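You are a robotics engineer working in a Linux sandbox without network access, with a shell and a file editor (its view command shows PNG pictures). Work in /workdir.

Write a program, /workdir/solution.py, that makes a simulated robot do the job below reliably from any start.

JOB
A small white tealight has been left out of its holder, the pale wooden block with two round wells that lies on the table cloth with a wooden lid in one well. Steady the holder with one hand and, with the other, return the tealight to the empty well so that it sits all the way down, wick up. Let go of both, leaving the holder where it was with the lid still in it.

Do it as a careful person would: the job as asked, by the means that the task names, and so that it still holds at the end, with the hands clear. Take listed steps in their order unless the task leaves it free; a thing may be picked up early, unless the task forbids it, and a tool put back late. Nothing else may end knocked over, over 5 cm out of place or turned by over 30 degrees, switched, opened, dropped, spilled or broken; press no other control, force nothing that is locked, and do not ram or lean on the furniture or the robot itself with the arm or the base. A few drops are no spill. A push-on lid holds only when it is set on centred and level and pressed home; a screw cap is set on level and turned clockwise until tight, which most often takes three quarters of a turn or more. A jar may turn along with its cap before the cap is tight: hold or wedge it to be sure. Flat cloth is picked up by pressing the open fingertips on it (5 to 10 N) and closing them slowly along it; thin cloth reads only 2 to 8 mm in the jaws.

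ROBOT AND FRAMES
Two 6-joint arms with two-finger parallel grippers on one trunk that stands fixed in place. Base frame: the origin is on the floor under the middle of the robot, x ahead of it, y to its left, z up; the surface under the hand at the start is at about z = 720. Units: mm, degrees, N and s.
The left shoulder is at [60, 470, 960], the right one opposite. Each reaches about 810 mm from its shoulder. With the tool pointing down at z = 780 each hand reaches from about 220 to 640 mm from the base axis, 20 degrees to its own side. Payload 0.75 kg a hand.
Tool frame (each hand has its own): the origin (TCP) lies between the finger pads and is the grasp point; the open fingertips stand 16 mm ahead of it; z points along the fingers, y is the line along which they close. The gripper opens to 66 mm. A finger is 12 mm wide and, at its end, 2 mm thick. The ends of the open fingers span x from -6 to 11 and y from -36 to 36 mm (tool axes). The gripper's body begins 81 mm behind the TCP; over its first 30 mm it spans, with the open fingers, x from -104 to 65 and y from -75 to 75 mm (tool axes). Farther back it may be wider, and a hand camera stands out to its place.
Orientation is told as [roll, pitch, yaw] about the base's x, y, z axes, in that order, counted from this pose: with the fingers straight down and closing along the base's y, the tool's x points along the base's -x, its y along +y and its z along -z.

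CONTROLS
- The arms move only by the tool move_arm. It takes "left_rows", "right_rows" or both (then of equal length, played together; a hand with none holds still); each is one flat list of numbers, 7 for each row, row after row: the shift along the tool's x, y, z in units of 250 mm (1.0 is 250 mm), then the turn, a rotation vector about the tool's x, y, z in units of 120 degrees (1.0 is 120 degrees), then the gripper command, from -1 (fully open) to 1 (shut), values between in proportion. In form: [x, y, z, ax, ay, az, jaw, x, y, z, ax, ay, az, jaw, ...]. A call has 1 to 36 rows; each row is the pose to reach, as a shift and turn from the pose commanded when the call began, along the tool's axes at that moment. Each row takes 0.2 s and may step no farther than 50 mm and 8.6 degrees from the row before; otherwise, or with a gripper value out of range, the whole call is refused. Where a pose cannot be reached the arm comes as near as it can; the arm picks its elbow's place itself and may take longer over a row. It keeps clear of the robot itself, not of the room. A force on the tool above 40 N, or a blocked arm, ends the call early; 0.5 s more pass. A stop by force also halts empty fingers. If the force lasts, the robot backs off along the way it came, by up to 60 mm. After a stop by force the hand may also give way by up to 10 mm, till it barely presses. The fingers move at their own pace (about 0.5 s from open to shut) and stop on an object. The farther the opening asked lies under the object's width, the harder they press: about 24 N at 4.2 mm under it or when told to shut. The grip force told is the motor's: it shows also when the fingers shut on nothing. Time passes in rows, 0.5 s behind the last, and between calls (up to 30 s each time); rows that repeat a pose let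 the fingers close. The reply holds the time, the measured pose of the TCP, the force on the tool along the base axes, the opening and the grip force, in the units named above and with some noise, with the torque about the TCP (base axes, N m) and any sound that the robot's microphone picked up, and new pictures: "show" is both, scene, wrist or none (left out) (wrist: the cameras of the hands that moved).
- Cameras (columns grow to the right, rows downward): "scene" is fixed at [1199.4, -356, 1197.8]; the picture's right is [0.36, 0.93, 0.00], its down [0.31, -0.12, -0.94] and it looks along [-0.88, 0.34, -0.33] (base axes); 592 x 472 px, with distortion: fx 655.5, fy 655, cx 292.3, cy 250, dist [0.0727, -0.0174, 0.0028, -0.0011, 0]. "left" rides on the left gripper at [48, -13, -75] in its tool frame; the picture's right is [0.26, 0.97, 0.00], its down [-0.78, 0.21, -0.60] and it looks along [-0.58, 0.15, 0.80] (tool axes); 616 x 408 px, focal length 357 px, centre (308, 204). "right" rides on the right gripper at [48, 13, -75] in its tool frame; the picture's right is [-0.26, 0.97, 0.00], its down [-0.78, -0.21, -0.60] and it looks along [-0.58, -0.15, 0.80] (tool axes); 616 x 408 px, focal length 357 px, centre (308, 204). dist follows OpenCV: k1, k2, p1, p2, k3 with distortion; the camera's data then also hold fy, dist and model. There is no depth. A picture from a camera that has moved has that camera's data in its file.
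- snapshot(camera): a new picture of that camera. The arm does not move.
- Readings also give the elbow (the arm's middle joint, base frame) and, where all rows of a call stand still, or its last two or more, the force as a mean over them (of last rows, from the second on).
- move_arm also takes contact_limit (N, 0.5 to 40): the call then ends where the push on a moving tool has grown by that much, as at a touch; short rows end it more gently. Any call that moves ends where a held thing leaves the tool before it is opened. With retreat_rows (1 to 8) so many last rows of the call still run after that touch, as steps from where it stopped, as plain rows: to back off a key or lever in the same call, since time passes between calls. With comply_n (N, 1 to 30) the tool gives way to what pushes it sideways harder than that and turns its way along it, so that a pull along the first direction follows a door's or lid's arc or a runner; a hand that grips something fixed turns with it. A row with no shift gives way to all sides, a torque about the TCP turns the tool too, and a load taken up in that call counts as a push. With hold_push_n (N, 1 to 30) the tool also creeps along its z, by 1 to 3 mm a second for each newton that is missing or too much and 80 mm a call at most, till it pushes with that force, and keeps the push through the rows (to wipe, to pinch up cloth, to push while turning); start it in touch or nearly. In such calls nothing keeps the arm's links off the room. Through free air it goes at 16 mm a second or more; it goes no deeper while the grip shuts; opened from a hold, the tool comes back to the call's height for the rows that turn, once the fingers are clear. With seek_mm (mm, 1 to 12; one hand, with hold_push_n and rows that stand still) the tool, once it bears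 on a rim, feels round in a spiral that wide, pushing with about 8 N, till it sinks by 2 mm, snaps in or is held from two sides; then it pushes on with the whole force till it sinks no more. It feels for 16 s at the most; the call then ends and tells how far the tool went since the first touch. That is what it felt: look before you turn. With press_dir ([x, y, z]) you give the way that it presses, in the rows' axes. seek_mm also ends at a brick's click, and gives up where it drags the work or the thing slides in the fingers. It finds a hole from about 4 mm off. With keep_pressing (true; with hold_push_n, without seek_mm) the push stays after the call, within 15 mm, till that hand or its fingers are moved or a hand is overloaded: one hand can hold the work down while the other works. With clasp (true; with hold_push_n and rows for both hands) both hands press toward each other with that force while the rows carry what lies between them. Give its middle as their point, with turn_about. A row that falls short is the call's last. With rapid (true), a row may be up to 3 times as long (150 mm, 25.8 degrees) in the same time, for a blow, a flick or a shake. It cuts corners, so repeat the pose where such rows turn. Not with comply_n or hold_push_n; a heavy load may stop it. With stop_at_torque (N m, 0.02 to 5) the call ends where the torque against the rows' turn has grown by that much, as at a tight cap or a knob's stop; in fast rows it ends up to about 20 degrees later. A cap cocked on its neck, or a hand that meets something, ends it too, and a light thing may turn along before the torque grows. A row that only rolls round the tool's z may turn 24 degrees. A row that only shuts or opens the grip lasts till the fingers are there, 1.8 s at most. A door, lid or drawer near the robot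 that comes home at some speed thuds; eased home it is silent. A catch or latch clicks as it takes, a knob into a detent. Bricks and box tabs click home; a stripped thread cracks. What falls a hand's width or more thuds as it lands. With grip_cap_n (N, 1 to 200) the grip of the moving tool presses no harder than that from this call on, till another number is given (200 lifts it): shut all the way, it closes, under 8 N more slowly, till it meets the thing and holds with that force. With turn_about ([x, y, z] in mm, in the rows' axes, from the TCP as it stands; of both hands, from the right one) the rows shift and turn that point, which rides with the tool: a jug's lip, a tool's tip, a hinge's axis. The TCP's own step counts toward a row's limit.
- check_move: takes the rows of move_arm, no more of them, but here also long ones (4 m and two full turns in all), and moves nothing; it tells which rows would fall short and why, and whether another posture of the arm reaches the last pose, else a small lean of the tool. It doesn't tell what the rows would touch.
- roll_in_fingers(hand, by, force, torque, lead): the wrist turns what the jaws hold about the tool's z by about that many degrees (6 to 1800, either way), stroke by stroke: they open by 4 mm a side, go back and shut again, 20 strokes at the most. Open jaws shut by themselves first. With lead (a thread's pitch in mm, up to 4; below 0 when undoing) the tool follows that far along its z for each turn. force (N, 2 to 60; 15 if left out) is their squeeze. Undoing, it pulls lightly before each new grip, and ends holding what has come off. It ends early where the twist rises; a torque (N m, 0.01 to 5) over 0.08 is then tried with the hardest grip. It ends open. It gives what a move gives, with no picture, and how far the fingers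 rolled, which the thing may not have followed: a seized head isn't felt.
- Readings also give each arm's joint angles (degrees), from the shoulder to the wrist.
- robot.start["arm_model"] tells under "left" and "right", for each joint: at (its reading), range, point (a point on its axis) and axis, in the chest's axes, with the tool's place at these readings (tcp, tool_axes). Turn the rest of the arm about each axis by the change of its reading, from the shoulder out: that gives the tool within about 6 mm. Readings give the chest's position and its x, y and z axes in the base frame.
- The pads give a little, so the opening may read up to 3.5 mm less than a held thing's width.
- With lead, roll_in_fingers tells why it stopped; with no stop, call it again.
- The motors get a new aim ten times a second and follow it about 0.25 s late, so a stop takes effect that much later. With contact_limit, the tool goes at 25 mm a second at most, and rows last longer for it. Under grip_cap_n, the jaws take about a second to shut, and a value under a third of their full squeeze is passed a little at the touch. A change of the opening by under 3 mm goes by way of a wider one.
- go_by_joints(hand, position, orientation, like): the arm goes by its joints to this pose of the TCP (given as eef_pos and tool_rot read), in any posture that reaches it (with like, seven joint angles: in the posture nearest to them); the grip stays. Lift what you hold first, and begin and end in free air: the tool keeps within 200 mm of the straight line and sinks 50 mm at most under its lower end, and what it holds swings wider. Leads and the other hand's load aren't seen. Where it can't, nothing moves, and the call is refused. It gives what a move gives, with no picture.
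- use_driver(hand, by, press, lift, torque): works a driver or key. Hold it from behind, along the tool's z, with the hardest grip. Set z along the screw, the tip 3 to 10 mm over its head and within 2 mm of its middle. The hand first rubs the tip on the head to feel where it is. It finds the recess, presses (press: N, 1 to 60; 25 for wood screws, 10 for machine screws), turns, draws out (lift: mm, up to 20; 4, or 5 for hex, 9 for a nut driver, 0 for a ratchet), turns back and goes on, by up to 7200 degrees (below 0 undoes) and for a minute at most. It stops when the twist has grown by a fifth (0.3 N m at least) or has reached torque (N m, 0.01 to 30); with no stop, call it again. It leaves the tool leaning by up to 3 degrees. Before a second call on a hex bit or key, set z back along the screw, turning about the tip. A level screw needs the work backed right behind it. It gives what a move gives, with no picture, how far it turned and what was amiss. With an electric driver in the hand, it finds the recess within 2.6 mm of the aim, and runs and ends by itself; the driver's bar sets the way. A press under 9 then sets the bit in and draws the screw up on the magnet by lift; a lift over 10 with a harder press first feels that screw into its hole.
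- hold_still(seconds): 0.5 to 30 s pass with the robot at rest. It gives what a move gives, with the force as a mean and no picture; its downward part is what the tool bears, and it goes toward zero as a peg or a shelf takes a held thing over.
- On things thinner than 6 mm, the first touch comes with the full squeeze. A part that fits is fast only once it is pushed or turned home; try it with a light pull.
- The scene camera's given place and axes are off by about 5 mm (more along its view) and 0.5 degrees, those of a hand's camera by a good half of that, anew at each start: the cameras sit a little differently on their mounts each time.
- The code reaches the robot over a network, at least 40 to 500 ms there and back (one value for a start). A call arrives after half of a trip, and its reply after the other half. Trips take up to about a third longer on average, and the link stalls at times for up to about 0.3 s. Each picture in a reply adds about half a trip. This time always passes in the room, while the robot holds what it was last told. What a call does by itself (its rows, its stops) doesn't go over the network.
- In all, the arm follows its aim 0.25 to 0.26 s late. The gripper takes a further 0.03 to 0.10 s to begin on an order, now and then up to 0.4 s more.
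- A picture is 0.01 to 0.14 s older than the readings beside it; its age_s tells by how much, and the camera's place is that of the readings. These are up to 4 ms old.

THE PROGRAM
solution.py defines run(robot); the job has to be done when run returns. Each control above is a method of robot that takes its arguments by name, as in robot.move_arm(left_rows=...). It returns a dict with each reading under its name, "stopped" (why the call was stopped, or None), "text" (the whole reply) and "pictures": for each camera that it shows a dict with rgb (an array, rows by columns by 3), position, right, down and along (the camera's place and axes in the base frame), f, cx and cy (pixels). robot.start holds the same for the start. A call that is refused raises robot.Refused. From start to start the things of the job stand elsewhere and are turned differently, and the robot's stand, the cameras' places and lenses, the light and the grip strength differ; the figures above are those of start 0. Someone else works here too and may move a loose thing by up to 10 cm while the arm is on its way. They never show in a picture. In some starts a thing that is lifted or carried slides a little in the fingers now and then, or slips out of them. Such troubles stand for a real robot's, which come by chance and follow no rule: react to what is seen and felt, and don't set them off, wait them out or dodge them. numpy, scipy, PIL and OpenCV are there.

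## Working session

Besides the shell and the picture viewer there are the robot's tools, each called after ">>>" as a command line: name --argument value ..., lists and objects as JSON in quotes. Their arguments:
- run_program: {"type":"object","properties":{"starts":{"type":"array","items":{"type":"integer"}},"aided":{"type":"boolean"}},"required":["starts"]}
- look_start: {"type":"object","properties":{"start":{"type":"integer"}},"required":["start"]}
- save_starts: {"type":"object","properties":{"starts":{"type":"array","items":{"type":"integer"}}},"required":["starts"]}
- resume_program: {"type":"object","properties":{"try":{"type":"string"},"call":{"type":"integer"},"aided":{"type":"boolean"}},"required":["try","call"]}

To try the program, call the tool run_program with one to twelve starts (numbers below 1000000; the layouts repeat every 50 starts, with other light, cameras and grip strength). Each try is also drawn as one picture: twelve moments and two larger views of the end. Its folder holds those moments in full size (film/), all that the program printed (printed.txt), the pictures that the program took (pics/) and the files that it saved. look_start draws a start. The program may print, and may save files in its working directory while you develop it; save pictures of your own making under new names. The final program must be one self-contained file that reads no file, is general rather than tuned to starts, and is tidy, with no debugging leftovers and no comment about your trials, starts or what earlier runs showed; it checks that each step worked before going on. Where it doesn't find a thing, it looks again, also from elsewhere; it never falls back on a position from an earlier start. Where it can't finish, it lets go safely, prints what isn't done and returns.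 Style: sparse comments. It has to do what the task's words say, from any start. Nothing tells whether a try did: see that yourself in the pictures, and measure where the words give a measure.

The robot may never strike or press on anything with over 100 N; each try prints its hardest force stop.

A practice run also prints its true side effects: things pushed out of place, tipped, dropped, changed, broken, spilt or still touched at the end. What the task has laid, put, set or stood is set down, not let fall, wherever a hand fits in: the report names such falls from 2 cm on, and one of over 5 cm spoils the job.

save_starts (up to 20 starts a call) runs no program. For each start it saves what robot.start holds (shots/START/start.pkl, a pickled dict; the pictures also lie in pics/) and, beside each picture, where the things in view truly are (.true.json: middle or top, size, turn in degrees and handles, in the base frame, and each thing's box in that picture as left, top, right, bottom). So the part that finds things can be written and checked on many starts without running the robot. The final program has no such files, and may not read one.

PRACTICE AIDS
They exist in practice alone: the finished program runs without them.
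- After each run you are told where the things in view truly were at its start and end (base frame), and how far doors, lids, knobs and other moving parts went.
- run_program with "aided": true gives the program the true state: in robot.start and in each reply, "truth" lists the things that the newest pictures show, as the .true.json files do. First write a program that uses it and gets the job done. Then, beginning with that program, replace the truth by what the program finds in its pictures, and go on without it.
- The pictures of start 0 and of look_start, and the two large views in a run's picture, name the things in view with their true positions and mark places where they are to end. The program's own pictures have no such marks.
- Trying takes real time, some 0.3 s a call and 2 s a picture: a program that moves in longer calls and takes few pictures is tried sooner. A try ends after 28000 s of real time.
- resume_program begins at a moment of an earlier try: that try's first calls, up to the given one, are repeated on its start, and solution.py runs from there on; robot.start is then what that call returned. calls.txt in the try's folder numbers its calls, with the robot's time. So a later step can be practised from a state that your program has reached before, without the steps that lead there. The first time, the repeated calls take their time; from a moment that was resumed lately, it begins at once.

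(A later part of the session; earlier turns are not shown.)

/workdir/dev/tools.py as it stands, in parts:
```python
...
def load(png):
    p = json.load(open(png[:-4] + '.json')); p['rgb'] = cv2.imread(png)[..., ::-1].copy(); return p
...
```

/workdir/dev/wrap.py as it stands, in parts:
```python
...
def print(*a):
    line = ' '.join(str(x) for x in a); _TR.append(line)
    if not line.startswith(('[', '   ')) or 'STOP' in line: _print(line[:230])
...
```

>>> run_program --starts '[16,116,166,266,250,258,261,263,269,114,117,119]' --aided true

```text
start 16: the program ran to its end; ended at 87 s after 38 calls; force stops 0; side effects: none; picture: runs/021_start16/film.png
truly, at the start (base frame, mm): wooden holder block middle [420.0, -50.0, 736.0], turned -90.0 degrees; tealight middle [346.0, -13.0, 728.0], turned -155.0 degrees; block top [420.0, -29.0, 735.0], turned -90.0 degrees; round wooden lid middle [420.0, -72.0, 740.0], turned -90.0 degrees; felt waxing block middle [600.0, 180.0, 735.0], turned -98.0 degrees
truly, at the end (base frame, mm): wooden holder block middle [422.0, -49.0, 736.0], turned -89.0 degrees; tealight middle [421.0, -28.0, 743.0], turned -148.0 degrees; block top [421.0, -28.0, 735.0], turned -89.0 degrees; round wooden lid middle [422.0, -71.0, 740.0], turned -89.0 degrees
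The tealight sits in its well.

start 116: the program ran to its end; ended at 82 s after 36 calls; force stops 0; side effects: none; picture: runs/021_start116/film.png
truly, at the start (base frame, mm): wooden holder block middle [420.0, -50.0, 736.0], turned -90.0 degrees; tealight middle [346.0, -13.0, 728.0], turned -155.0 degrees; block top [420.0, -29.0, 735.0], turned -90.0 degrees; round wooden lid middle [420.0, -72.0, 740.0], turned -90.0 degrees; felt waxing block middle [600.0, 180.0, 735.0], turned -98.0 degrees; foil wrapping sheet middle [410.0, -450.0, 721.0], its own corners [[338.0, -355.0, 721.0], [324.0, -534.0, 720.0], [484.0, -545.0, 720.0], [495.0, -367.0, 721.0]], 100% lying open; beeswax block middle [650.0, -230.0, 732.0], turned -78.0 degrees; sanding block middle [670.0, -100.0, 735.0], turned -15.0 degrees
truly, at the end (base frame, mm): wooden holder block middle [421.0, -50.0, 736.0], turned -90.0 degrees; tealight middle [421.0, -29.0, 743.0], turned -147.0 degrees; block top [421.0, -29.0, 735.0], turned -90.0 degrees; round wooden lid middle [421.0, -71.0, 740.0], turned -90.0 degrees; foil wrapping sheet middle [410.0, -450.0, 721.0], its own corners [[338.0, -355.0, 721.0], [324.0, -534.0, 720.0], [484.0, -545.0, 720.0], [495.0, -367.0, 721.0]], 100% lying open; beeswax block middle [650.0, -230.0, 732.0], turned -78.0 degrees; sanding block middle [670.0, -100.0, 735.0], turned -15.0 degrees
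The tealight sits in its well.

start 166: the program ran to its end; ended at 85 s after 39 calls; force stops 0; side effects: none; picture: runs/021_start166/film.png
truly, at the start (base frame, mm): wooden holder block middle [420.0, -50.0, 736.0], turned -90.0 degrees; tealight middle [346.0, -13.0, 728.0], turned -155.0 degrees; block top [420.0, -29.0, 735.0], turned -90.0 degrees; round wooden lid middle [420.0, -72.0, 740.0], turned -90.0 degrees; felt waxing block middle [600.0, 180.0, 735.0], turned -98.0 degrees; beeswax block middle [650.0, -230.0, 732.0], turned -78.0 degrees; foil wrapping sheet middle [410.0, -450.0, 721.0], its own corners [[338.0, -355.0, 721.0], [324.0, -534.0, 720.0], [484.0, -545.0, 720.0], [495.0, -367.0, 721.0]], 100% lying open; sanding block middle [670.0, -100.0, 735.0], turned -15.0 degrees
truly, at the end (base frame, mm): wooden holder block middle [419.0, -50.0, 736.0], turned -90.0 degrees; tealight middle [419.0, -28.0, 743.0], turned -146.0 degrees; block top [419.0, -28.0, 735.0], turned -90.0 degrees; round wooden lid middle [420.0, -71.0, 740.0], turned -90.0 degrees; beeswax block middle [650.0, -230.0, 732.0], turned -78.0 degrees; foil wrapping sheet middle [410.0, -450.0, 721.0], its own corners [[338.0, -355.0, 721.0], [324.0, -534.0, 720.0], [484.0, -545.0, 720.0], [495.0, -367.0, 721.0]], 100% lying open; sanding block middle [670.0, -100.0, 735.0], turned -15.0 degrees
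The tealight sits in its well.

start 266: the program ran to its end; ended at 99 s after 46 calls; force stops 0; side effects: none; picture: runs/021_start266/film.png
truly, at the start (base frame, mm): wooden holder block middle [420.0, -50.0, 736.0], turned -90.0 degrees; tealight middle [346.0, -13.0, 728.0], turned -155.0 degrees; block top [420.0, -29.0, 735.0], turned -90.0 degrees; foil wrapping sheet middle [410.0, -450.0, 721.0], its own corners [[338.0, -355.0, 721.0], [324.0, -534.0, 720.0], [484.0, -545.0, 720.0], [495.0, -367.0, 721.0]], 100% lying open; felt waxing block middle [600.0, 180.0, 735.0], turned -98.0 degrees; round wooden lid middle [420.0, -72.0, 740.0], turned -90.0 degrees; beeswax block middle [650.0, -230.0, 732.0], turned -78.0 degrees; small carton middle [791.0, -427.0, 775.0], turned -87.0 degrees
truly, at the end (base frame, mm): wooden holder block middle [421.0, -49.0, 736.0], turned -89.0 degrees; tealight middle [421.0, -28.0, 743.0], turned -149.0 degrees; block top [421.0, -28.0, 735.0], turned -89.0 degrees; foil wrapping sheet middle [410.0, -450.0, 721.0], its own corners [[338.0, -355.0, 721.0], [324.0, -534.0, 720.0], [484.0, -545.0, 720.0], [495.0, -367.0, 721.0]], 100% lying open; round wooden lid middle [421.0, -71.0, 740.0], turned -89.0 degrees; beeswax block middle [650.0, -230.0, 732.0], turned -78.0 degrees; sanding block middle [670.0, -100.0, 735.0], turned -15.0 degrees; small carton middle [791.0, -427.0, 775.0], turned -87.0 degrees
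The tealight sits in its well.

start 250: the program ran to its end; ended at 88 s after 34 calls; force stops 0; side effects: none; picture: runs/021_start250/film.png
truly, at the start (base frame, mm): wooden holder block middle [420.0, -50.0, 736.0], turned -90.0 degrees; tealight middle [337.0, 59.0, 728.0], turned -14.0 degrees; block top [420.0, -29.0, 735.0], turned -90.0 degrees; round wooden lid middle [420.0, -72.0, 740.0], turned -90.0 degrees; felt waxing block middle [600.0, 180.0, 735.0], turned -98.0 degrees; beeswax block middle [650.0, -230.0, 732.0], turned -78.0 degrees; foil wrapping sheet middle [410.0, -450.0, 721.0], its own corners [[338.0, -355.0, 721.0], [324.0, -534.0, 720.0], [484.0, -545.0, 720.0], [495.0, -367.0, 721.0]], 100% lying open; sanding block middle [670.0, -100.0, 735.0], turned -15.0 degrees
truly, at the end (base frame, mm): wooden holder block middle [422.0, -50.0, 736.0], turned -90.0 degrees; tealight middle [422.0, -28.0, 743.0], turned -9.0 degrees; block top [422.0, -28.0, 735.0], turned -90.0 degrees; round wooden lid middle [421.0, -72.0, 740.0], turned -90.0 degrees; felt waxing block middle [600.0, 180.0, 735.0], turned -98.0 degrees; beeswax block middle [650.0, -230.0, 732.0], turned -78.0 degrees; foil wrapping sheet middle [410.0, -450.0, 721.0], its own corners [[338.0, -355.0, 721.0], [324.0, -534.0, 720.0], [484.0, -545.0, 720.0], [495.0, -367.0, 721.0]], 100% lying open; sanding block middle [670.0, -100.0, 735.0], turned -15.0 degrees
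The tealight sits in its well.

start 258: the program ran to its end; ended at 86 s after 37 calls; force stops 0; side effects: none; picture: runs/021_start258/film.png
truly, at the start (base frame, mm): wooden holder block middle [420.0, -100.0, 736.0], turned -90.0 degrees; tealight middle [357.0, 25.0, 728.0], turned 154.0 degrees; block top [420.0, -79.0, 735.0], turned -90.0 degrees; felt waxing block middle [600.0, 130.0, 735.0], turned -98.0 degrees; round wooden lid middle [420.0, -122.0, 740.0], turned -90.0 degrees
truly, at the end (base frame, mm): wooden holder block middle [421.0, -101.0, 736.0], turned -90.0 degrees; tealight middle [421.0, -79.0, 743.0], turned 144.0 degrees; block top [421.0, -79.0, 735.0], turned -90.0 degrees; felt waxing block middle [600.0, 130.0, 735.0], turned -98.0 degrees; round wooden lid middle [421.0, -122.0, 740.0], turned -90.0 degrees
The tealight sits in its well.

start 261: the program ran to its end; ended at 104 s after 39 calls; force stops 0; side effects: none; picture: runs/021_start261/film.png
truly, at the start (base frame, mm): wooden holder block middle [420.0, -100.0, 736.0], turned -90.0 degrees; tealight middle [325.0, 106.0, 728.0], turned -156.0 degrees; block top [420.0, -79.0, 735.0], turned -90.0 degrees; round wooden lid middle [420.0, -122.0, 740.0], turned -90.0 degrees; felt waxing block middle [600.0, 130.0, 735.0], turned -98.0 degrees; beeswax block middle [650.0, -280.0, 732.0], turned -78.0 degrees; foil wrapping sheet middle [410.0, -500.0, 721.0], its own corners [[338.0, -405.0, 721.0], [324.0, -584.0, 720.0], [484.0, -595.0, 720.0], [495.0, -417.0, 721.0]], 100% lying open; sanding block middle [670.0, -150.0, 735.0], turned -15.0 degrees
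truly, at the end (base frame, mm): wooden holder block middle [420.0, -100.0, 736.0], turned -90.0 degrees; tealight middle [421.0, -79.0, 743.0], turned -153.0 degrees; block top [420.0, -79.0, 735.0], turned -90.0 degrees; round wooden lid middle [420.0, -121.0, 740.0], turned -90.0 degrees; felt waxing block middle [600.0, 130.0, 735.0], turned -98.0 degrees; beeswax block middle [650.0, -280.0, 732.0], turned -78.0 degrees; foil wrapping sheet middle [410.0, -500.0, 721.0], its own corners [[338.0, -405.0, 721.0], [324.0, -584.0, 720.0], [484.0, -595.0, 720.0], [495.0, -417.0, 721.0]], 100% lying open; sanding block middle [670.0, -150.0, 735.0], turned -15.0 degrees
The tealight sits in its well.

start 263: the program ran to its end; ended at 99 s after 38 calls; force stops 0; side effects: none; picture: runs/021_start263/film.png
truly, at the start (base frame, mm): wooden holder block middle [470.0, -50.0, 736.0], turned -90.0 degrees; tealight middle [567.0, 49.0, 728.0], turned 108.0 degrees; block top [470.0, -29.0, 735.0], turned -90.0 degrees; round wooden lid middle [470.0, -72.0, 740.0], turned -90.0 degrees; foil wrapping sheet middle [460.0, -450.0, 721.0], its own corners [[388.0, -355.0, 721.0], [374.0, -534.0, 720.0], [534.0, -545.0, 720.0], [545.0, -367.0, 721.0]], 100% lying open; beeswax block middle [700.0, -230.0, 732.0], turned -78.0 degrees
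truly, at the end (base frame, mm): wooden holder block middle [472.0, -50.0, 736.0], turned -89.0 degrees; tealight middle [472.0, -29.0, 743.0], turned 101.0 degrees; block top [471.0, -29.0, 735.0], turned -89.0 degrees; round wooden lid middle [472.0, -72.0, 740.0], turned -89.0 degrees; foil wrapping sheet middle [460.0, -450.0, 721.0], its own corners [[388.0, -355.0, 721.0], [374.0, -534.0, 720.0], [534.0, -545.0, 720.0], [545.0, -367.0, 721.0]], 100% lying open; beeswax block middle [700.0, -230.0, 732.0], turned -78.0 degrees
The tealight sits in its well.

start 269: the program ran to its end; ended at 106 s after 43 calls; force stops 0; side effects: none; picture: runs/021_start269/film.png
truly, at the start (base frame, mm): wooden holder block middle [370.0, 0.0, 736.0], turned -90.0 degrees; tealight middle [339.0, 164.0, 728.0], turned 113.0 degrees; block top [370.0, 21.0, 735.0], turned -90.0 degrees; round wooden lid middle [370.0, -22.0, 740.0], turned -90.0 degrees; felt waxing block middle [550.0, 230.0, 735.0], turned -98.0 degrees; sanding block middle [620.0, -50.0, 735.0], turned -15.0 degrees; beeswax block middle [600.0, -180.0, 732.0], turned -78.0 degrees; foil wrapping sheet middle [360.0, -400.0, 721.0], its own corners [[288.0, -305.0, 721.0], [274.0, -484.0, 720.0], [434.0, -495.0, 720.0], [445.0, -317.0, 721.0]], 100% lying open
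truly, at the end (base frame, mm): wooden holder block middle [372.0, 0.0, 736.0], turned -90.0 degrees; tealight middle [372.0, 21.0, 743.0], turned 111.0 degrees; block top [371.0, 21.0, 735.0], turned -90.0 degrees; round wooden lid middle [372.0, -22.0, 740.0], turned -90.0 degrees; sanding block middle [620.0, -50.0, 735.0], turned -15.0 degrees; beeswax block middle [600.0, -180.0, 732.0], turned -78.0 degrees; foil wrapping sheet middle [360.0, -400.0, 721.0], its own corners [[288.0, -305.0, 721.0], [274.0, -484.0, 720.0], [434.0, -495.0, 720.0], [445.0, -317.0, 721.0]], 100% lying open
Looking again: the tealight is not where it was seen
The tealight sits in its well.

start 114: the program ran to its end; ended at 103 s after 46 calls; force stops 0; side effects: none; picture: runs/021_start114/film.png
truly, at the start (base frame, mm): wooden holder block middle [420.0, -100.0, 736.0], turned -90.0 degrees; tealight middle [525.0, 100.0, 728.0], turned 4.0 degrees; block top [420.0, -79.0, 735.0], turned -90.0 degrees; round wooden lid middle [420.0, -122.0, 740.0], turned -90.0 degrees; felt waxing block middle [600.0, 130.0, 735.0], turned -98.0 degrees; sanding block middle [670.0, -150.0, 735.0], turned -15.0 degrees; beeswax block middle [650.0, -280.0, 732.0], turned -78.0 degrees
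truly, at the end (base frame, mm): wooden holder block middle [421.0, -101.0, 736.0], turned -90.0 degrees; tealight middle [421.0, -79.0, 743.0], turned -12.0 degrees; block top [421.0, -79.0, 735.0], turned -90.0 degrees; round wooden lid middle [421.0, -122.0, 740.0], turned -90.0 degrees; felt waxing block middle [600.0, 130.0, 735.0], turned -98.0 degrees; sanding block middle [670.0, -150.0, 735.0], turned -15.0 degrees; beeswax block middle [650.0, -280.0, 732.0], turned -78.0 degrees
truly, parts that move: inspection lamp switch slides from 0 (shut) to 2 (open) mm: -0 at the start, -0 to -0 on the way, -0 at the end
The tealight sits in its well.

start 117: the program ran to its end; ended at 96 s after 42 calls; force stops 0; side effects: none; picture: runs/021_start117/film.png
truly, at the start (base frame, mm): wooden holder block middle [470.0, -100.0, 736.0], turned -90.0 degrees; tealight middle [536.0, 82.0, 728.0], turned 117.0 degrees; block top [470.0, -79.0, 735.0], turned -90.0 degrees; round wooden lid middle [470.0, -122.0, 740.0], turned -90.0 degrees; felt waxing block middle [650.0, 130.0, 735.0], turned -98.0 degrees; foil wrapping sheet middle [460.0, -500.0, 721.0], its own corners [[388.0, -405.0, 721.0], [374.0, -584.0, 720.0], [534.0, -595.0, 720.0], [545.0, -417.0, 721.0]], 100% lying open; beeswax block middle [700.0, -280.0, 732.0], turned -78.0 degrees; sanding block middle [720.0, -150.0, 735.0], turned -15.0 degrees
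truly, at the end (base frame, mm): wooden holder block middle [472.0, -100.0, 736.0], turned -90.0 degrees; tealight middle [472.0, -78.0, 743.0], turned 112.0 degrees; block top [473.0, -78.0, 735.0], turned -90.0 degrees; round wooden lid middle [473.0, -121.0, 740.0], turned -90.0 degrees; felt waxing block middle [650.0, 130.0, 735.0], turned -98.0 degrees; foil wrapping sheet middle [460.0, -500.0, 721.0], its own corners [[388.0, -405.0, 721.0], [374.0, -584.0, 720.0], [534.0, -595.0, 720.0], [545.0, -417.0, 721.0]], 100% lying open; beeswax block middle [700.0, -280.0, 732.0], turned -78.0 degrees; sanding block middle [720.0, -150.0, 735.0], turned -15.0 degrees
Looking again: the tealight is no longer where it was
The tealight sits in its well.

start 119: the program ran to its end; ended at 95 s after 39 calls; force stops 0; side effects: none; picture: runs/021_start119/film.png
truly, at the start (base frame, mm): wooden holder block middle [370.0, 0.0, 736.0], turned -90.0 degrees; tealight middle [339.0, 164.0, 728.0], turned 113.0 degrees; block top [370.0, 21.0, 735.0], turned -90.0 degrees; round wooden lid middle [370.0, -22.0, 740.0], turned -90.0 degrees; felt waxing block middle [550.0, 230.0, 735.0], turned -98.0 degrees; beeswax block middle [600.0, -180.0, 732.0], turned -78.0 degrees; sanding block middle [620.0, -50.0, 735.0], turned -15.0 degrees; foil wrapping sheet middle [360.0, -400.0, 721.0], its own corners [[288.0, -305.0, 721.0], [274.0, -484.0, 720.0], [434.0, -495.0, 720.0], [445.0, -317.0, 721.0]], 100% lying open
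truly, at the end (base frame, mm): wooden holder block middle [370.0, -1.0, 736.0], turned -90.0 degrees; tealight middle [371.0, 20.0, 743.0], turned 105.0 degrees; block top [370.0, 21.0, 735.0], turned -90.0 degrees; round wooden lid middle [370.0, -22.0, 740.0], turned -90.0 degrees; felt waxing block middle [550.0, 230.0, 735.0], turned -98.0 degrees; beeswax block middle [600.0, -180.0, 732.0], turned -78.0 degrees; sanding block middle [620.0, -50.0, 735.0], turned -15.0 degrees; foil wrapping sheet middle [360.0, -400.0, 721.0], its own corners [[288.0, -305.0, 721.0], [274.0, -484.0, 720.0], [434.0, -495.0, 720.0], [445.0, -317.0, 721.0]], 100% lying open
The tealight sits in its well.
```

```bash
cd /workdir && cat dev/see.py dev/act.py > solution.py && cp solution.py dev/sol_022.py && awk 'length>120' solution.py; grep -nE "open\(|pickle|truth|import " solution.py
```

```text
6:import copy
7:import itertools
8:from collections import namedtuple
9:from functools import partial
11:import cv2
12:import numpy as np
13:from scipy.ndimage import gaussian_filter1d
14:from scipy.spatial.transform import Rotation
```

>>> run_program --starts '[20,21,22,23,24,25,26,27,28,29,30,31]'

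```text
start 20: the program ran to its end; ended at 100 s after 43 calls; force stops 0; side effects: none; picture: runs/022_start20/film.png
truly, at the start (base frame, mm): wooden holder block middle [420.0, -100.0, 736.0], turned -90.0 degrees; tealight middle [525.0, -4.0, 728.0], turned 79.0 degrees; block top [420.0, -79.0, 735.0], turned -90.0 degrees; round wooden lid middle [420.0, -122.0, 740.0], turned -90.0 degrees; felt waxing block middle [600.0, 130.0, 735.0], turned -98.0 degrees; beeswax block middle [650.0, -280.0, 732.0], turned -78.0 degrees; sanding block middle [670.0, -150.0, 735.0], turned -15.0 degrees; foil wrapping sheet middle [410.0, -500.0, 721.0], its own corners [[338.0, -405.0, 721.0], [324.0, -584.0, 720.0], [484.0, -595.0, 720.0], [495.0, -417.0, 721.0]], 100% lying open
truly, at the end (base frame, mm): wooden holder block middle [422.0, -99.0, 736.0], turned -90.0 degrees; tealight middle [422.0, -77.0, 743.0], turned 69.0 degrees; block top [422.0, -77.0, 735.0], turned -90.0 degrees; round wooden lid middle [422.0, -120.0, 740.0], turned -90.0 degrees; felt waxing block middle [600.0, 130.0, 735.0], turned -98.0 degrees; beeswax block middle [650.0, -280.0, 732.0], turned -78.0 degrees; sanding block middle [670.0, -150.0, 735.0], turned -15.0 degrees; foil wrapping sheet middle [410.0, -500.0, 721.0], its own corners [[338.0, -405.0, 721.0], [324.0, -584.0, 720.0], [484.0, -595.0, 720.0], [495.0, -417.0, 721.0]], 100% lying open
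The tealight sits in its well.

start 21: the program ran to its end; ended at 85 s after 36 calls; force stops 0; side effects: none; picture: runs/022_start21/film.png
truly, at the start (base frame, mm): wooden holder block middle [370.0, -50.0, 736.0], turned -90.0 degrees; tealight middle [251.0, 78.0, 728.0], turned 94.0 degrees; block top [370.0, -29.0, 735.0], turned -90.0 degrees; felt waxing block middle [550.0, 180.0, 735.0], turned -98.0 degrees; round wooden lid middle [370.0, -72.0, 740.0], turned -90.0 degrees; sanding block middle [620.0, -100.0, 735.0], turned -15.0 degrees; beeswax block middle [600.0, -230.0, 732.0], turned -78.0 degrees
truly, at the end (base frame, mm): wooden holder block middle [370.0, -50.0, 736.0], turned -90.0 degrees; tealight middle [370.0, -28.0, 743.0], turned 141.0 degrees; block top [370.0, -28.0, 735.0], turned -90.0 degrees; felt waxing block middle [550.0, 180.0, 735.0], turned -98.0 degrees; round wooden lid middle [370.0, -71.0, 740.0], turned -90.0 degrees; sanding block middle [620.0, -100.0, 735.0], turned -15.0 degrees; beeswax block middle [600.0, -230.0, 732.0], turned -78.0 degrees
The tealight sits in its well.

start 22: the program ran to its end; ended at 108 s after 43 calls; force stops 0; side effects: none; picture: runs/022_start22/film.png
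truly, at the start (base frame, mm): wooden holder block middle [420.0, -50.0, 736.0], turned -90.0 degrees; tealight middle [543.0, 95.0, 728.0], turned -174.0 degrees; block top [420.0, -29.0, 735.0], turned -90.0 degrees; round wooden lid middle [420.0, -72.0, 740.0], turned -90.0 degrees; felt waxing block middle [600.0, 180.0, 735.0], turned -98.0 degrees
truly, at the end (base frame, mm): wooden holder block middle [420.0, -50.0, 736.0], turned -89.0 degrees; tealight middle [419.0, -28.0, 743.0], turned 163.0 degrees; block top [420.0, -28.0, 735.0], turned -89.0 degrees; round wooden lid middle [420.0, -71.0, 740.0], turned -89.0 degrees; felt waxing block middle [600.0, 180.0, 735.0], turned -98.0 degrees
truly, parts that move: inspection lamp switch slides from 0 (shut) to 2 (open) mm: -0 at the start, -0 to -0 on the way, -0 at the end
Looking again: the tealight is no longer where it was
The tealight sits in its well.

start 23: the program ran to its end; ended at 95 s after 38 calls; force stops 0; side effects: none; picture: runs/022_start23/film.png
truly, at the start (base frame, mm): wooden holder block middle [470.0, 0.0, 736.0], turned -90.0 degrees; tealight middle [391.0, 45.0, 728.0], turned 82.0 degrees; block top [470.0, 21.0, 735.0], turned -90.0 degrees; round wooden lid middle [470.0, -22.0, 740.0], turned -90.0 degrees; felt waxing block middle [650.0, 230.0, 735.0], turned -98.0 degrees
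truly, at the end (base frame, mm): wooden holder block middle [470.0, 0.0, 736.0], turned -90.0 degrees; tealight middle [470.0, 21.0, 743.0], turned 88.0 degrees; block top [470.0, 21.0, 735.0], turned -90.0 degrees; round wooden lid middle [470.0, -22.0, 740.0], turned -90.0 degrees; felt waxing block middle [650.0, 230.0, 735.0], turned -98.0 degrees
The tealight sits in its well.

start 24: the program ran to its end; ended at 93 s after 36 calls; force stops 0; side effects: none; picture: runs/022_start24/film.png
truly, at the start (base frame, mm): wooden holder block middle [370.0, -50.0, 736.0], turned -90.0 degrees; tealight middle [329.0, 109.0, 728.0], turned -149.0 degrees; block top [370.0, -29.0, 735.0], turned -90.0 degrees; round wooden lid middle [370.0, -72.0, 740.0], turned -90.0 degrees; felt waxing block middle [550.0, 180.0, 735.0], turned -98.0 degrees; beeswax block middle [600.0, -230.0, 732.0], turned -78.0 degrees; sanding block middle [620.0, -100.0, 735.0], turned -15.0 degrees; foil wrapping sheet middle [360.0, -450.0, 721.0], its own corners [[288.0, -355.0, 721.0], [274.0, -534.0, 720.0], [434.0, -545.0, 720.0], [445.0, -367.0, 721.0]], 100% lying open
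truly, at the end (base frame, mm): wooden holder block middle [369.0, -50.0, 736.0], turned -90.0 degrees; tealight middle [369.0, -28.0, 743.0], turned -153.0 degrees; block top [369.0, -29.0, 735.0], turned -90.0 degrees; round wooden lid middle [369.0, -72.0, 740.0], turned -89.0 degrees; felt waxing block middle [550.0, 180.0, 735.0], turned -98.0 degrees; beeswax block middle [600.0, -230.0, 732.0], turned -78.0 degrees; sanding block middle [620.0, -100.0, 735.0], turned -15.0 degrees; foil wrapping sheet middle [360.0, -450.0, 721.0], its own corners [[288.0, -355.0, 721.0], [274.0, -534.0, 720.0], [434.0, -545.0, 720.0], [445.0, -367.0, 721.0]], 100% lying open
The tealight sits in its well.

start 25: the program ran to its end; ended at 104 s after 37 calls; force stops 0; side effects: none; picture: runs/022_start25/film.png
truly, at the start (base frame, mm): wooden holder block middle [420.0, -50.0, 736.0], turned -90.0 degrees; tealight middle [513.0, 140.0, 728.0], turned -46.0 degrees; block top [420.0, -29.0, 735.0], turned -90.0 degrees; round wooden lid middle [420.0, -72.0, 740.0], turned -90.0 degrees; felt waxing block middle [600.0, 180.0, 735.0], turned -98.0 degrees; sanding block middle [670.0, -100.0, 735.0], turned -15.0 degrees
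truly, at the end (base frame, mm): wooden holder block middle [420.0, -50.0, 736.0], turned -89.0 degrees; tealight middle [421.0, -28.0, 743.0], turned -65.0 degrees; block top [420.0, -28.0, 735.0], turned -89.0 degrees; round wooden lid middle [421.0, -71.0, 740.0], turned -89.0 degrees; felt waxing block middle [600.0, 180.0, 735.0], turned -98.0 degrees; sanding block middle [670.0, -100.0, 735.0], turned -15.0 degrees; beeswax block middle [650.0, -230.0, 732.0], turned -78.0 degrees
truly, parts that move: inspection lamp switch slides from 0 (shut) to 2 (open) mm: -0 at the start, -0 to -0 on the way, -0 at the end
The tealight sits in its well.

start 26: the program ran to its end; ended at 130 s after 50 calls; force stops 0; side effects: none; picture: runs/022_start26/film.png
truly, at the start (base frame, mm): wooden holder block middle [420.0, 0.0, 736.0], turned -90.0 degrees; tealight middle [372.0, 215.0, 728.0], turned -175.0 degrees; block top [420.0, 21.0, 735.0], turned -90.0 degrees; felt waxing block middle [600.0, 230.0, 735.0], turned -98.0 degrees; round wooden lid middle [420.0, -22.0, 740.0], turned -90.0 degrees; sanding block middle [670.0, -50.0, 735.0], turned -15.0 degrees; beeswax block middle [650.0, -180.0, 732.0], turned -78.0 degrees
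truly, at the end (base frame, mm): wooden holder block middle [421.0, 0.0, 736.0], turned -90.0 degrees; tealight middle [421.0, 21.0, 743.0], turned -177.0 degrees; block top [421.0, 22.0, 735.0], turned -90.0 degrees; felt waxing block middle [600.0, 230.0, 735.0], turned -98.0 degrees; round wooden lid middle [421.0, -22.0, 740.0], turned -90.0 degrees; sanding block middle [670.0, -50.0, 735.0], turned -15.0 degrees; beeswax block middle [650.0, -180.0, 732.0], turned -78.0 degrees
Looking again: the tealight is no longer where it was
The tealight sits in its well.

start 27: the program ran to its end; ended at 95 s after 40 calls; force stops 0; side effects: none; picture: runs/022_start27/film.png
truly, at the start (base frame, mm): wooden holder block middle [470.0, -100.0, 736.0], turned -90.0 degrees; tealight middle [376.0, 83.0, 728.0], turned -64.0 degrees; block top [470.0, -79.0, 735.0], turned -90.0 degrees; round wooden lid middle [470.0, -122.0, 740.0], turned -90.0 degrees; foil wrapping sheet middle [460.0, -500.0, 721.0], its own corners [[388.0, -405.0, 721.0], [374.0, -584.0, 720.0], [534.0, -595.0, 720.0], [545.0, -417.0, 721.0]], 100% lying open; beeswax block middle [700.0, -280.0, 732.0], turned -78.0 degrees; sanding block middle [720.0, -150.0, 735.0], turned -15.0 degrees; felt waxing block middle [650.0, 130.0, 735.0], turned -98.0 degrees
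truly, at the end (base frame, mm): wooden holder block middle [470.0, -100.0, 736.0], turned -90.0 degrees; tealight middle [470.0, -79.0, 743.0], turned -67.0 degrees; block top [470.0, -78.0, 735.0], turned -90.0 degrees; round wooden lid middle [471.0, -121.0, 740.0], turned -89.0 degrees; foil wrapping sheet middle [460.0, -500.0, 721.0], its own corners [[388.0, -405.0, 721.0], [374.0, -584.0, 720.0], [534.0, -595.0, 720.0], [545.0, -417.0, 721.0]], 100% lying open; beeswax block middle [700.0, -280.0, 732.0], turned -78.0 degrees; sanding block middle [720.0, -150.0, 735.0], turned -15.0 degrees
The tealight sits in its well.

start 28: the program ran to its end; ended at 100 s after 43 calls; force stops 0; side effects: none; picture: runs/022_start28/film.png
truly, at the start (base frame, mm): wooden holder block middle [470.0, -100.0, 736.0], turned -90.0 degrees; tealight middle [408.0, -67.0, 728.0], turned -106.0 degrees; block top [470.0, -79.0, 735.0], turned -90.0 degrees; round wooden lid middle [470.0, -122.0, 740.0], turned -90.0 degrees; foil wrapping sheet middle [460.0, -500.0, 721.0], its own corners [[388.0, -405.0, 721.0], [374.0, -584.0, 720.0], [534.0, -595.0, 720.0], [545.0, -417.0, 721.0]], 100% lying open; felt waxing block middle [650.0, 130.0, 735.0], turned -98.0 degrees; beeswax block middle [700.0, -280.0, 732.0], turned -78.0 degrees; sanding block middle [720.0, -150.0, 735.0], turned -15.0 degrees
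truly, at the end (base frame, mm): wooden holder block middle [471.0, -100.0, 736.0], turned -90.0 degrees; tealight middle [471.0, -79.0, 743.0], turned -116.0 degrees; block top [471.0, -79.0, 735.0], turned -90.0 degrees; round wooden lid middle [471.0, -122.0, 740.0], turned -90.0 degrees; foil wrapping sheet middle [460.0, -500.0, 721.0], its own corners [[388.0, -405.0, 721.0], [374.0, -584.0, 720.0], [534.0, -595.0, 720.0], [545.0, -417.0, 721.0]], 100% lying open; beeswax block middle [700.0, -280.0, 732.0], turned -78.0 degrees; sanding block middle [720.0, -150.0, 735.0], turned -15.0 degrees
Looking again: the tealight is no longer where it was
The tealight sits in its well.

start 29: the program ran to its end; ended at 91 s after 36 calls; force stops 0; side effects: none; picture: runs/022_start29/film.png
truly, at the start (base frame, mm): wooden holder block middle [370.0, -50.0, 736.0], turned -90.0 degrees; tealight middle [293.0, -12.0, 728.0], turned -8.0 degrees; block top [370.0, -29.0, 735.0], turned -90.0 degrees; round wooden lid middle [370.0, -72.0, 740.0], turned -90.0 degrees; felt waxing block middle [550.0, 180.0, 735.0], turned -98.0 degrees; beeswax block middle [600.0, -230.0, 732.0], turned -78.0 degrees; sanding block middle [620.0, -100.0, 735.0], turned -15.0 degrees; foil wrapping sheet middle [360.0, -450.0, 721.0], its own corners [[288.0, -355.0, 721.0], [274.0, -534.0, 720.0], [434.0, -545.0, 720.0], [445.0, -367.0, 721.0]], 100% lying open
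truly, at the end (base frame, mm): wooden holder block middle [370.0, -50.0, 736.0], turned -90.0 degrees; tealight middle [369.0, -29.0, 743.0], turned 0.0 degrees; block top [370.0, -29.0, 735.0], turned -90.0 degrees; round wooden lid middle [370.0, -71.0, 740.0], turned -90.0 degrees; felt waxing block middle [550.0, 180.0, 735.0], turned -98.0 degrees; beeswax block middle [600.0, -230.0, 732.0], turned -78.0 degrees; sanding block middle [620.0, -100.0, 735.0], turned -15.0 degrees; foil wrapping sheet middle [360.0, -450.0, 721.0], its own corners [[288.0, -355.0, 721.0], [274.0, -534.0, 720.0], [434.0, -545.0, 720.0], [445.0, -367.0, 721.0]], 100% lying open
The tealight sits in its well.

start 30: the program ran to its end; ended at 88 s after 38 calls; force stops 0; side effects: none; picture: runs/022_start30/film.png
truly, at the start (base frame, mm): wooden holder block middle [470.0, -50.0, 736.0], turned -90.0 degrees; tealight middle [410.0, 151.0, 728.0], turned 89.0 degrees; block top [470.0, -29.0, 735.0], turned -90.0 degrees; round wooden lid middle [470.0, -72.0, 740.0], turned -90.0 degrees; felt waxing block middle [650.0, 180.0, 735.0], turned -98.0 degrees
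truly, at the end (base frame, mm): wooden holder block middle [470.0, -51.0, 736.0], turned -89.0 degrees; tealight middle [471.0, -29.0, 743.0], turned 79.0 degrees; block top [470.0, -29.0, 735.0], turned -89.0 degrees; round wooden lid middle [471.0, -72.0, 740.0], turned -89.0 degrees
The tealight sits in its well.

start 31: the program ran to its end; ended at 155 s after 67 calls; force stops 0; side effects: none; picture: runs/022_start31/film.png
truly, at the start (base frame, mm): wooden holder block middle [470.0, 0.0, 736.0], turned -90.0 degrees; tealight middle [592.0, 150.0, 728.0], turned -80.0 degrees; block top [470.0, 21.0, 735.0], turned -90.0 degrees; round wooden lid middle [470.0, -22.0, 740.0], turned -90.0 degrees; foil wrapping sheet middle [460.0, -400.0, 721.0], its own corners [[388.0, -305.0, 721.0], [374.0, -484.0, 720.0], [534.0, -495.0, 720.0], [545.0, -317.0, 721.0]], 100% lying open
truly, at the end (base frame, mm): wooden holder block middle [471.0, -1.0, 736.0], turned -90.0 degrees; tealight middle [470.0, 21.0, 743.0], turned -89.0 degrees; block top [471.0, 21.0, 735.0], turned -90.0 degrees; round wooden lid middle [471.0, -22.0, 740.0], turned -90.0 degrees; foil wrapping sheet middle [460.0, -400.0, 721.0], its own corners [[388.0, -305.0, 721.0], [374.0, -484.0, 720.0], [534.0, -495.0, 720.0], [545.0, -317.0, 721.0]], 100% lying open
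Looking again: the tealight is no longer where it was
Looking again: the left hand was stopped: stopped in row 7 (left hand): the held thing left the tool; the commanded pose is now the measured one
The tealight sits in its well.
```

View /workdir/runs/022_start31/film.png

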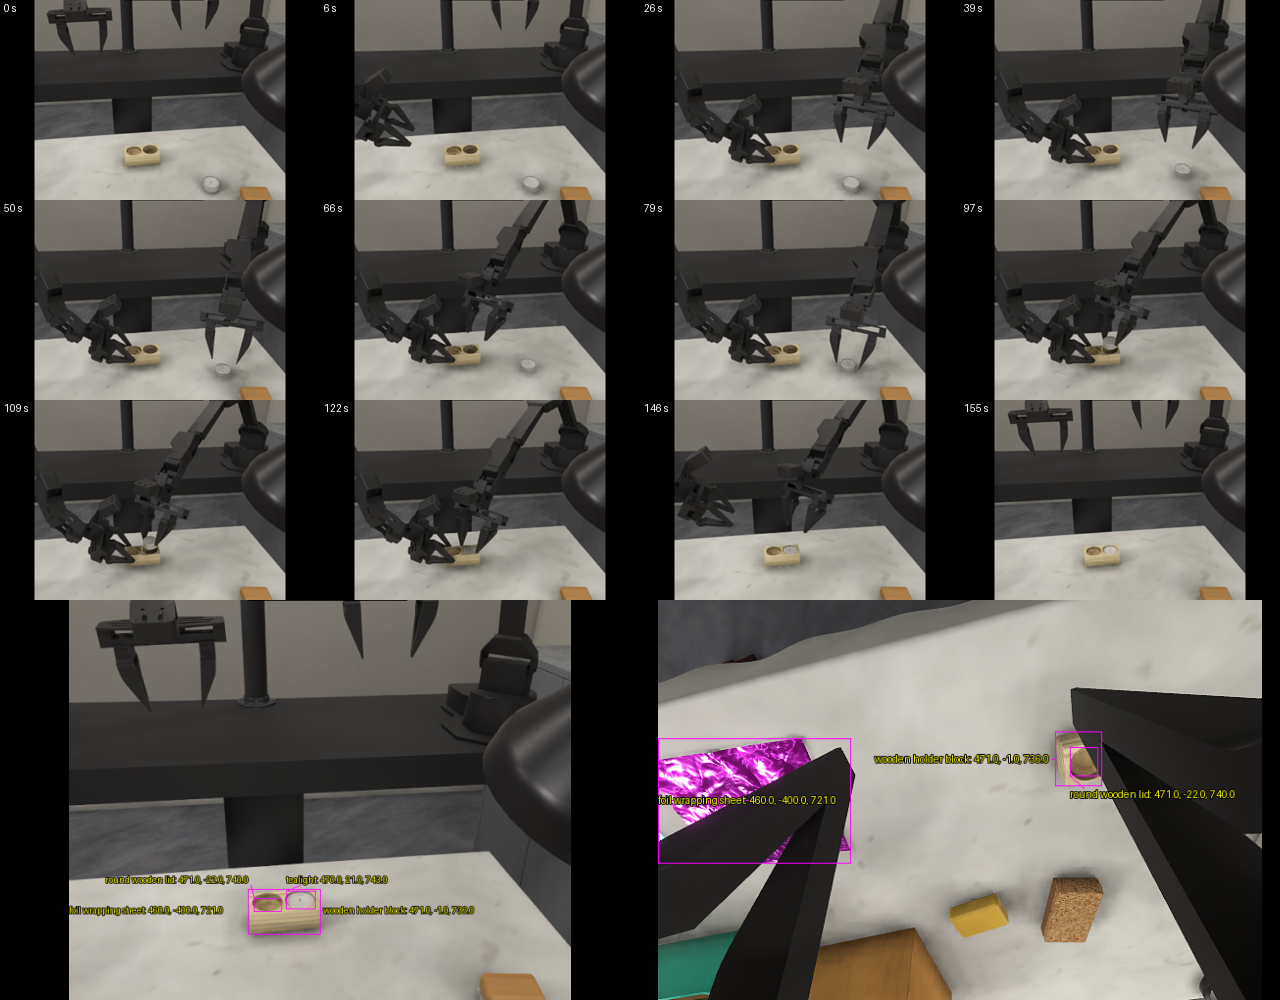

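```bash
cd /workdir && cat runs/022_start31/calls.txt | tr '\n' ';' | sed 's/ s move_arm//g'; echo; ls runs/022_start31/pics | grep png | tr '\n' ' '; ls runs/022_start31/film; python3 - <<'EOF'
import json,glob
for f in sorted(glob.glob('/workdir/runs/022_start31/pics/*_left.json')):
    j=json.load(open(f)); print(f[-13:],j['position'])
EOF
```

```text
1 0.2 s snapshot;2 6.3;3 9.5;4 11.9;5 14.1;6 15.6;7 19.7;8 22.4;9 25.7;10 28.3;11 29.7;12 32.0;13 35.3;14 38.8;15 41.5;16 44.1;17 47.0;18 49.5;19 51.5;20 53.3;21 54.7;22 57.5;23 59.5;24 60.9;25 63.0;26 66.1;27 69.3;28 72.1;29 74.5;30 76.7;31 78.5;32 80.0;33 82.8;34 86.6;35 88.6;36 90.4;37 92.0;38 93.5;39 95.2;40 97.5;41 99.5;42 101.5;43 103.1;44 105.0;45 106.8;46 109.0;47 110.9;48 113.1;49 114.9;50 116.5;51 118.4;52 120.3;53 121.8;54 124.1;55 125.3;56 127.4;57 129.7;58 131.2;59 133.8;60 136.6;61 137.8;62 139.9;63 142.0;64 143.4;65 145.5;66 149.6;67 155.3;
000_left.png 000_right.png 000_scene.png 001_scene.png 002_right.png 004_right.png 005_right.png 007_right.png 009_left.png 011_left.png 012_left.png 014_left.png 018_left.png 019_left.png 021_left.png 022_left.png 024_left.png 025_left.png 027_left.png 028_left.png 029_left.png 031_left.png 032_left.png 036_left.png 038_left.png 039_left.png 041_left.png 042_left.png 043_left.png 045_left.png 046_left.png 047_left.png 049_left.png 050_left.png 051_left.png 053_left.png 054_left.png 057_left.png 058_left.png 059_left.png 061_left.png 062_left.png 065_left.png 066_left.png 067_left.png 069_left.png 070_left.png 071_left.png 077_left.png 085_left.png 00_0s.png
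01_6s.png
02_26s.png
03_39s.png
04_50s.png
05_66s.png
06_79s.png
07_97s.png
08_109s.png
09_122s.png
10_146s.png
11_155s.png
000_left.json [268.7, 145.1, 1124.1]
009_left.json [339.7, 137.2, 853.0]
011_left.json [392.0, 100.9, 833.2]
012_left.json [458.0, 208.6, 851.0]
014_left.json [484.0, 197.1, 826.7]
018_left.json [390.7, 97.4, 836.3]
019_left.json [458.1, 218.3, 851.9]
021_left.json [411.9, 249.9, 891.3]
022_left.json [412.2, 257.0, 848.2]
024_left.json [443.0, 239.5, 827.7]
025_left.json [462.3, 226.6, 808.2]
027_left.json [468.1, 221.6, 793.3]
028_left.json [471.4, 221.8, 786.7]
029_left.json [472.5, 221.6, 787.3]
031_left.json [473.0, 221.2, 838.5]
032_left.json [452.9, 181.6, 835.8]
036_left.json [389.9, 95.5, 837.0]
038_left.json [398.3, 226.9, 854.0]
039_left.json [420.3, 216.4, 826.7]
041_left.json [440.9, 202.2, 808.9]
042_left.json [446.0, 197.4, 793.2]
043_left.json [448.3, 196.2, 786.4]
045_left.json [448.6, 196.4, 786.4]
046_left.json [448.9, 195.8, 836.8]
047_left.json [401.5, 79.8, 831.7]
049_left.json [402.2, 74.4, 828.8]
050_left.json [402.0, 71.9, 825.4]
051_left.json [402.4, 69.9, 822.7]
053_left.json [403.1, 70.0, 821.3]
054_left.json [405.0, 68.5, 820.8]
057_left.json [402.3, 77.6, 835.9]
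058_left.json [402.7, 73.8, 827.1]
059_left.json [402.8, 71.7, 825.9]
061_left.json [403.3, 69.1, 821.9]
062_left.json [404.2, 68.0, 820.2]
065_left.json [403.1, 77.9, 836.7]
066_left.json [403.0, 74.5, 828.1]
067_left.json [402.5, 72.0, 824.3]
069_left.json [404.4, 69.5, 821.9]
070_left.json [403.7, 69.8, 817.5]
071_left.json [405.5, 67.6, 814.6]
077_left.json [390.7, 93.1, 840.2]
085_left.json [389.5, 95.4, 837.1]
```

```bash
cd /workdir && python3 - <<'EOF'
from PIL import Image, ImageDraw
W,H=616,408; im=Image.new('RGB',(3*W,2*H))
for i,n in enumerate(('028','029','031','032','038','085')):
    p=Image.open(f'runs/022_start31/pics/{n}_left.png').convert('RGB').resize((W,H)); ImageDraw.Draw(p).text((5,5),n,fill=(255,0,0)); im.paste(p,(i%3*W,i//3*H))
im.save('/tmp/a.png')
import glob
im=Image.new('RGB',(4*460,3*305))
for i,s in enumerate(range(20,32)):
    f=sorted(glob.glob(f'runs/022_start{s}/pics/*_left.png'))[-1]
    p=Image.open(f).convert('RGB').resize((460,305)); ImageDraw.Draw(p).text((5,5),str(s),fill=(255,0,0)); im.paste(p,(i%4*460,i//4*305))
im.save('/tmp/b.png')
EOF
```

```text
(no output)
```

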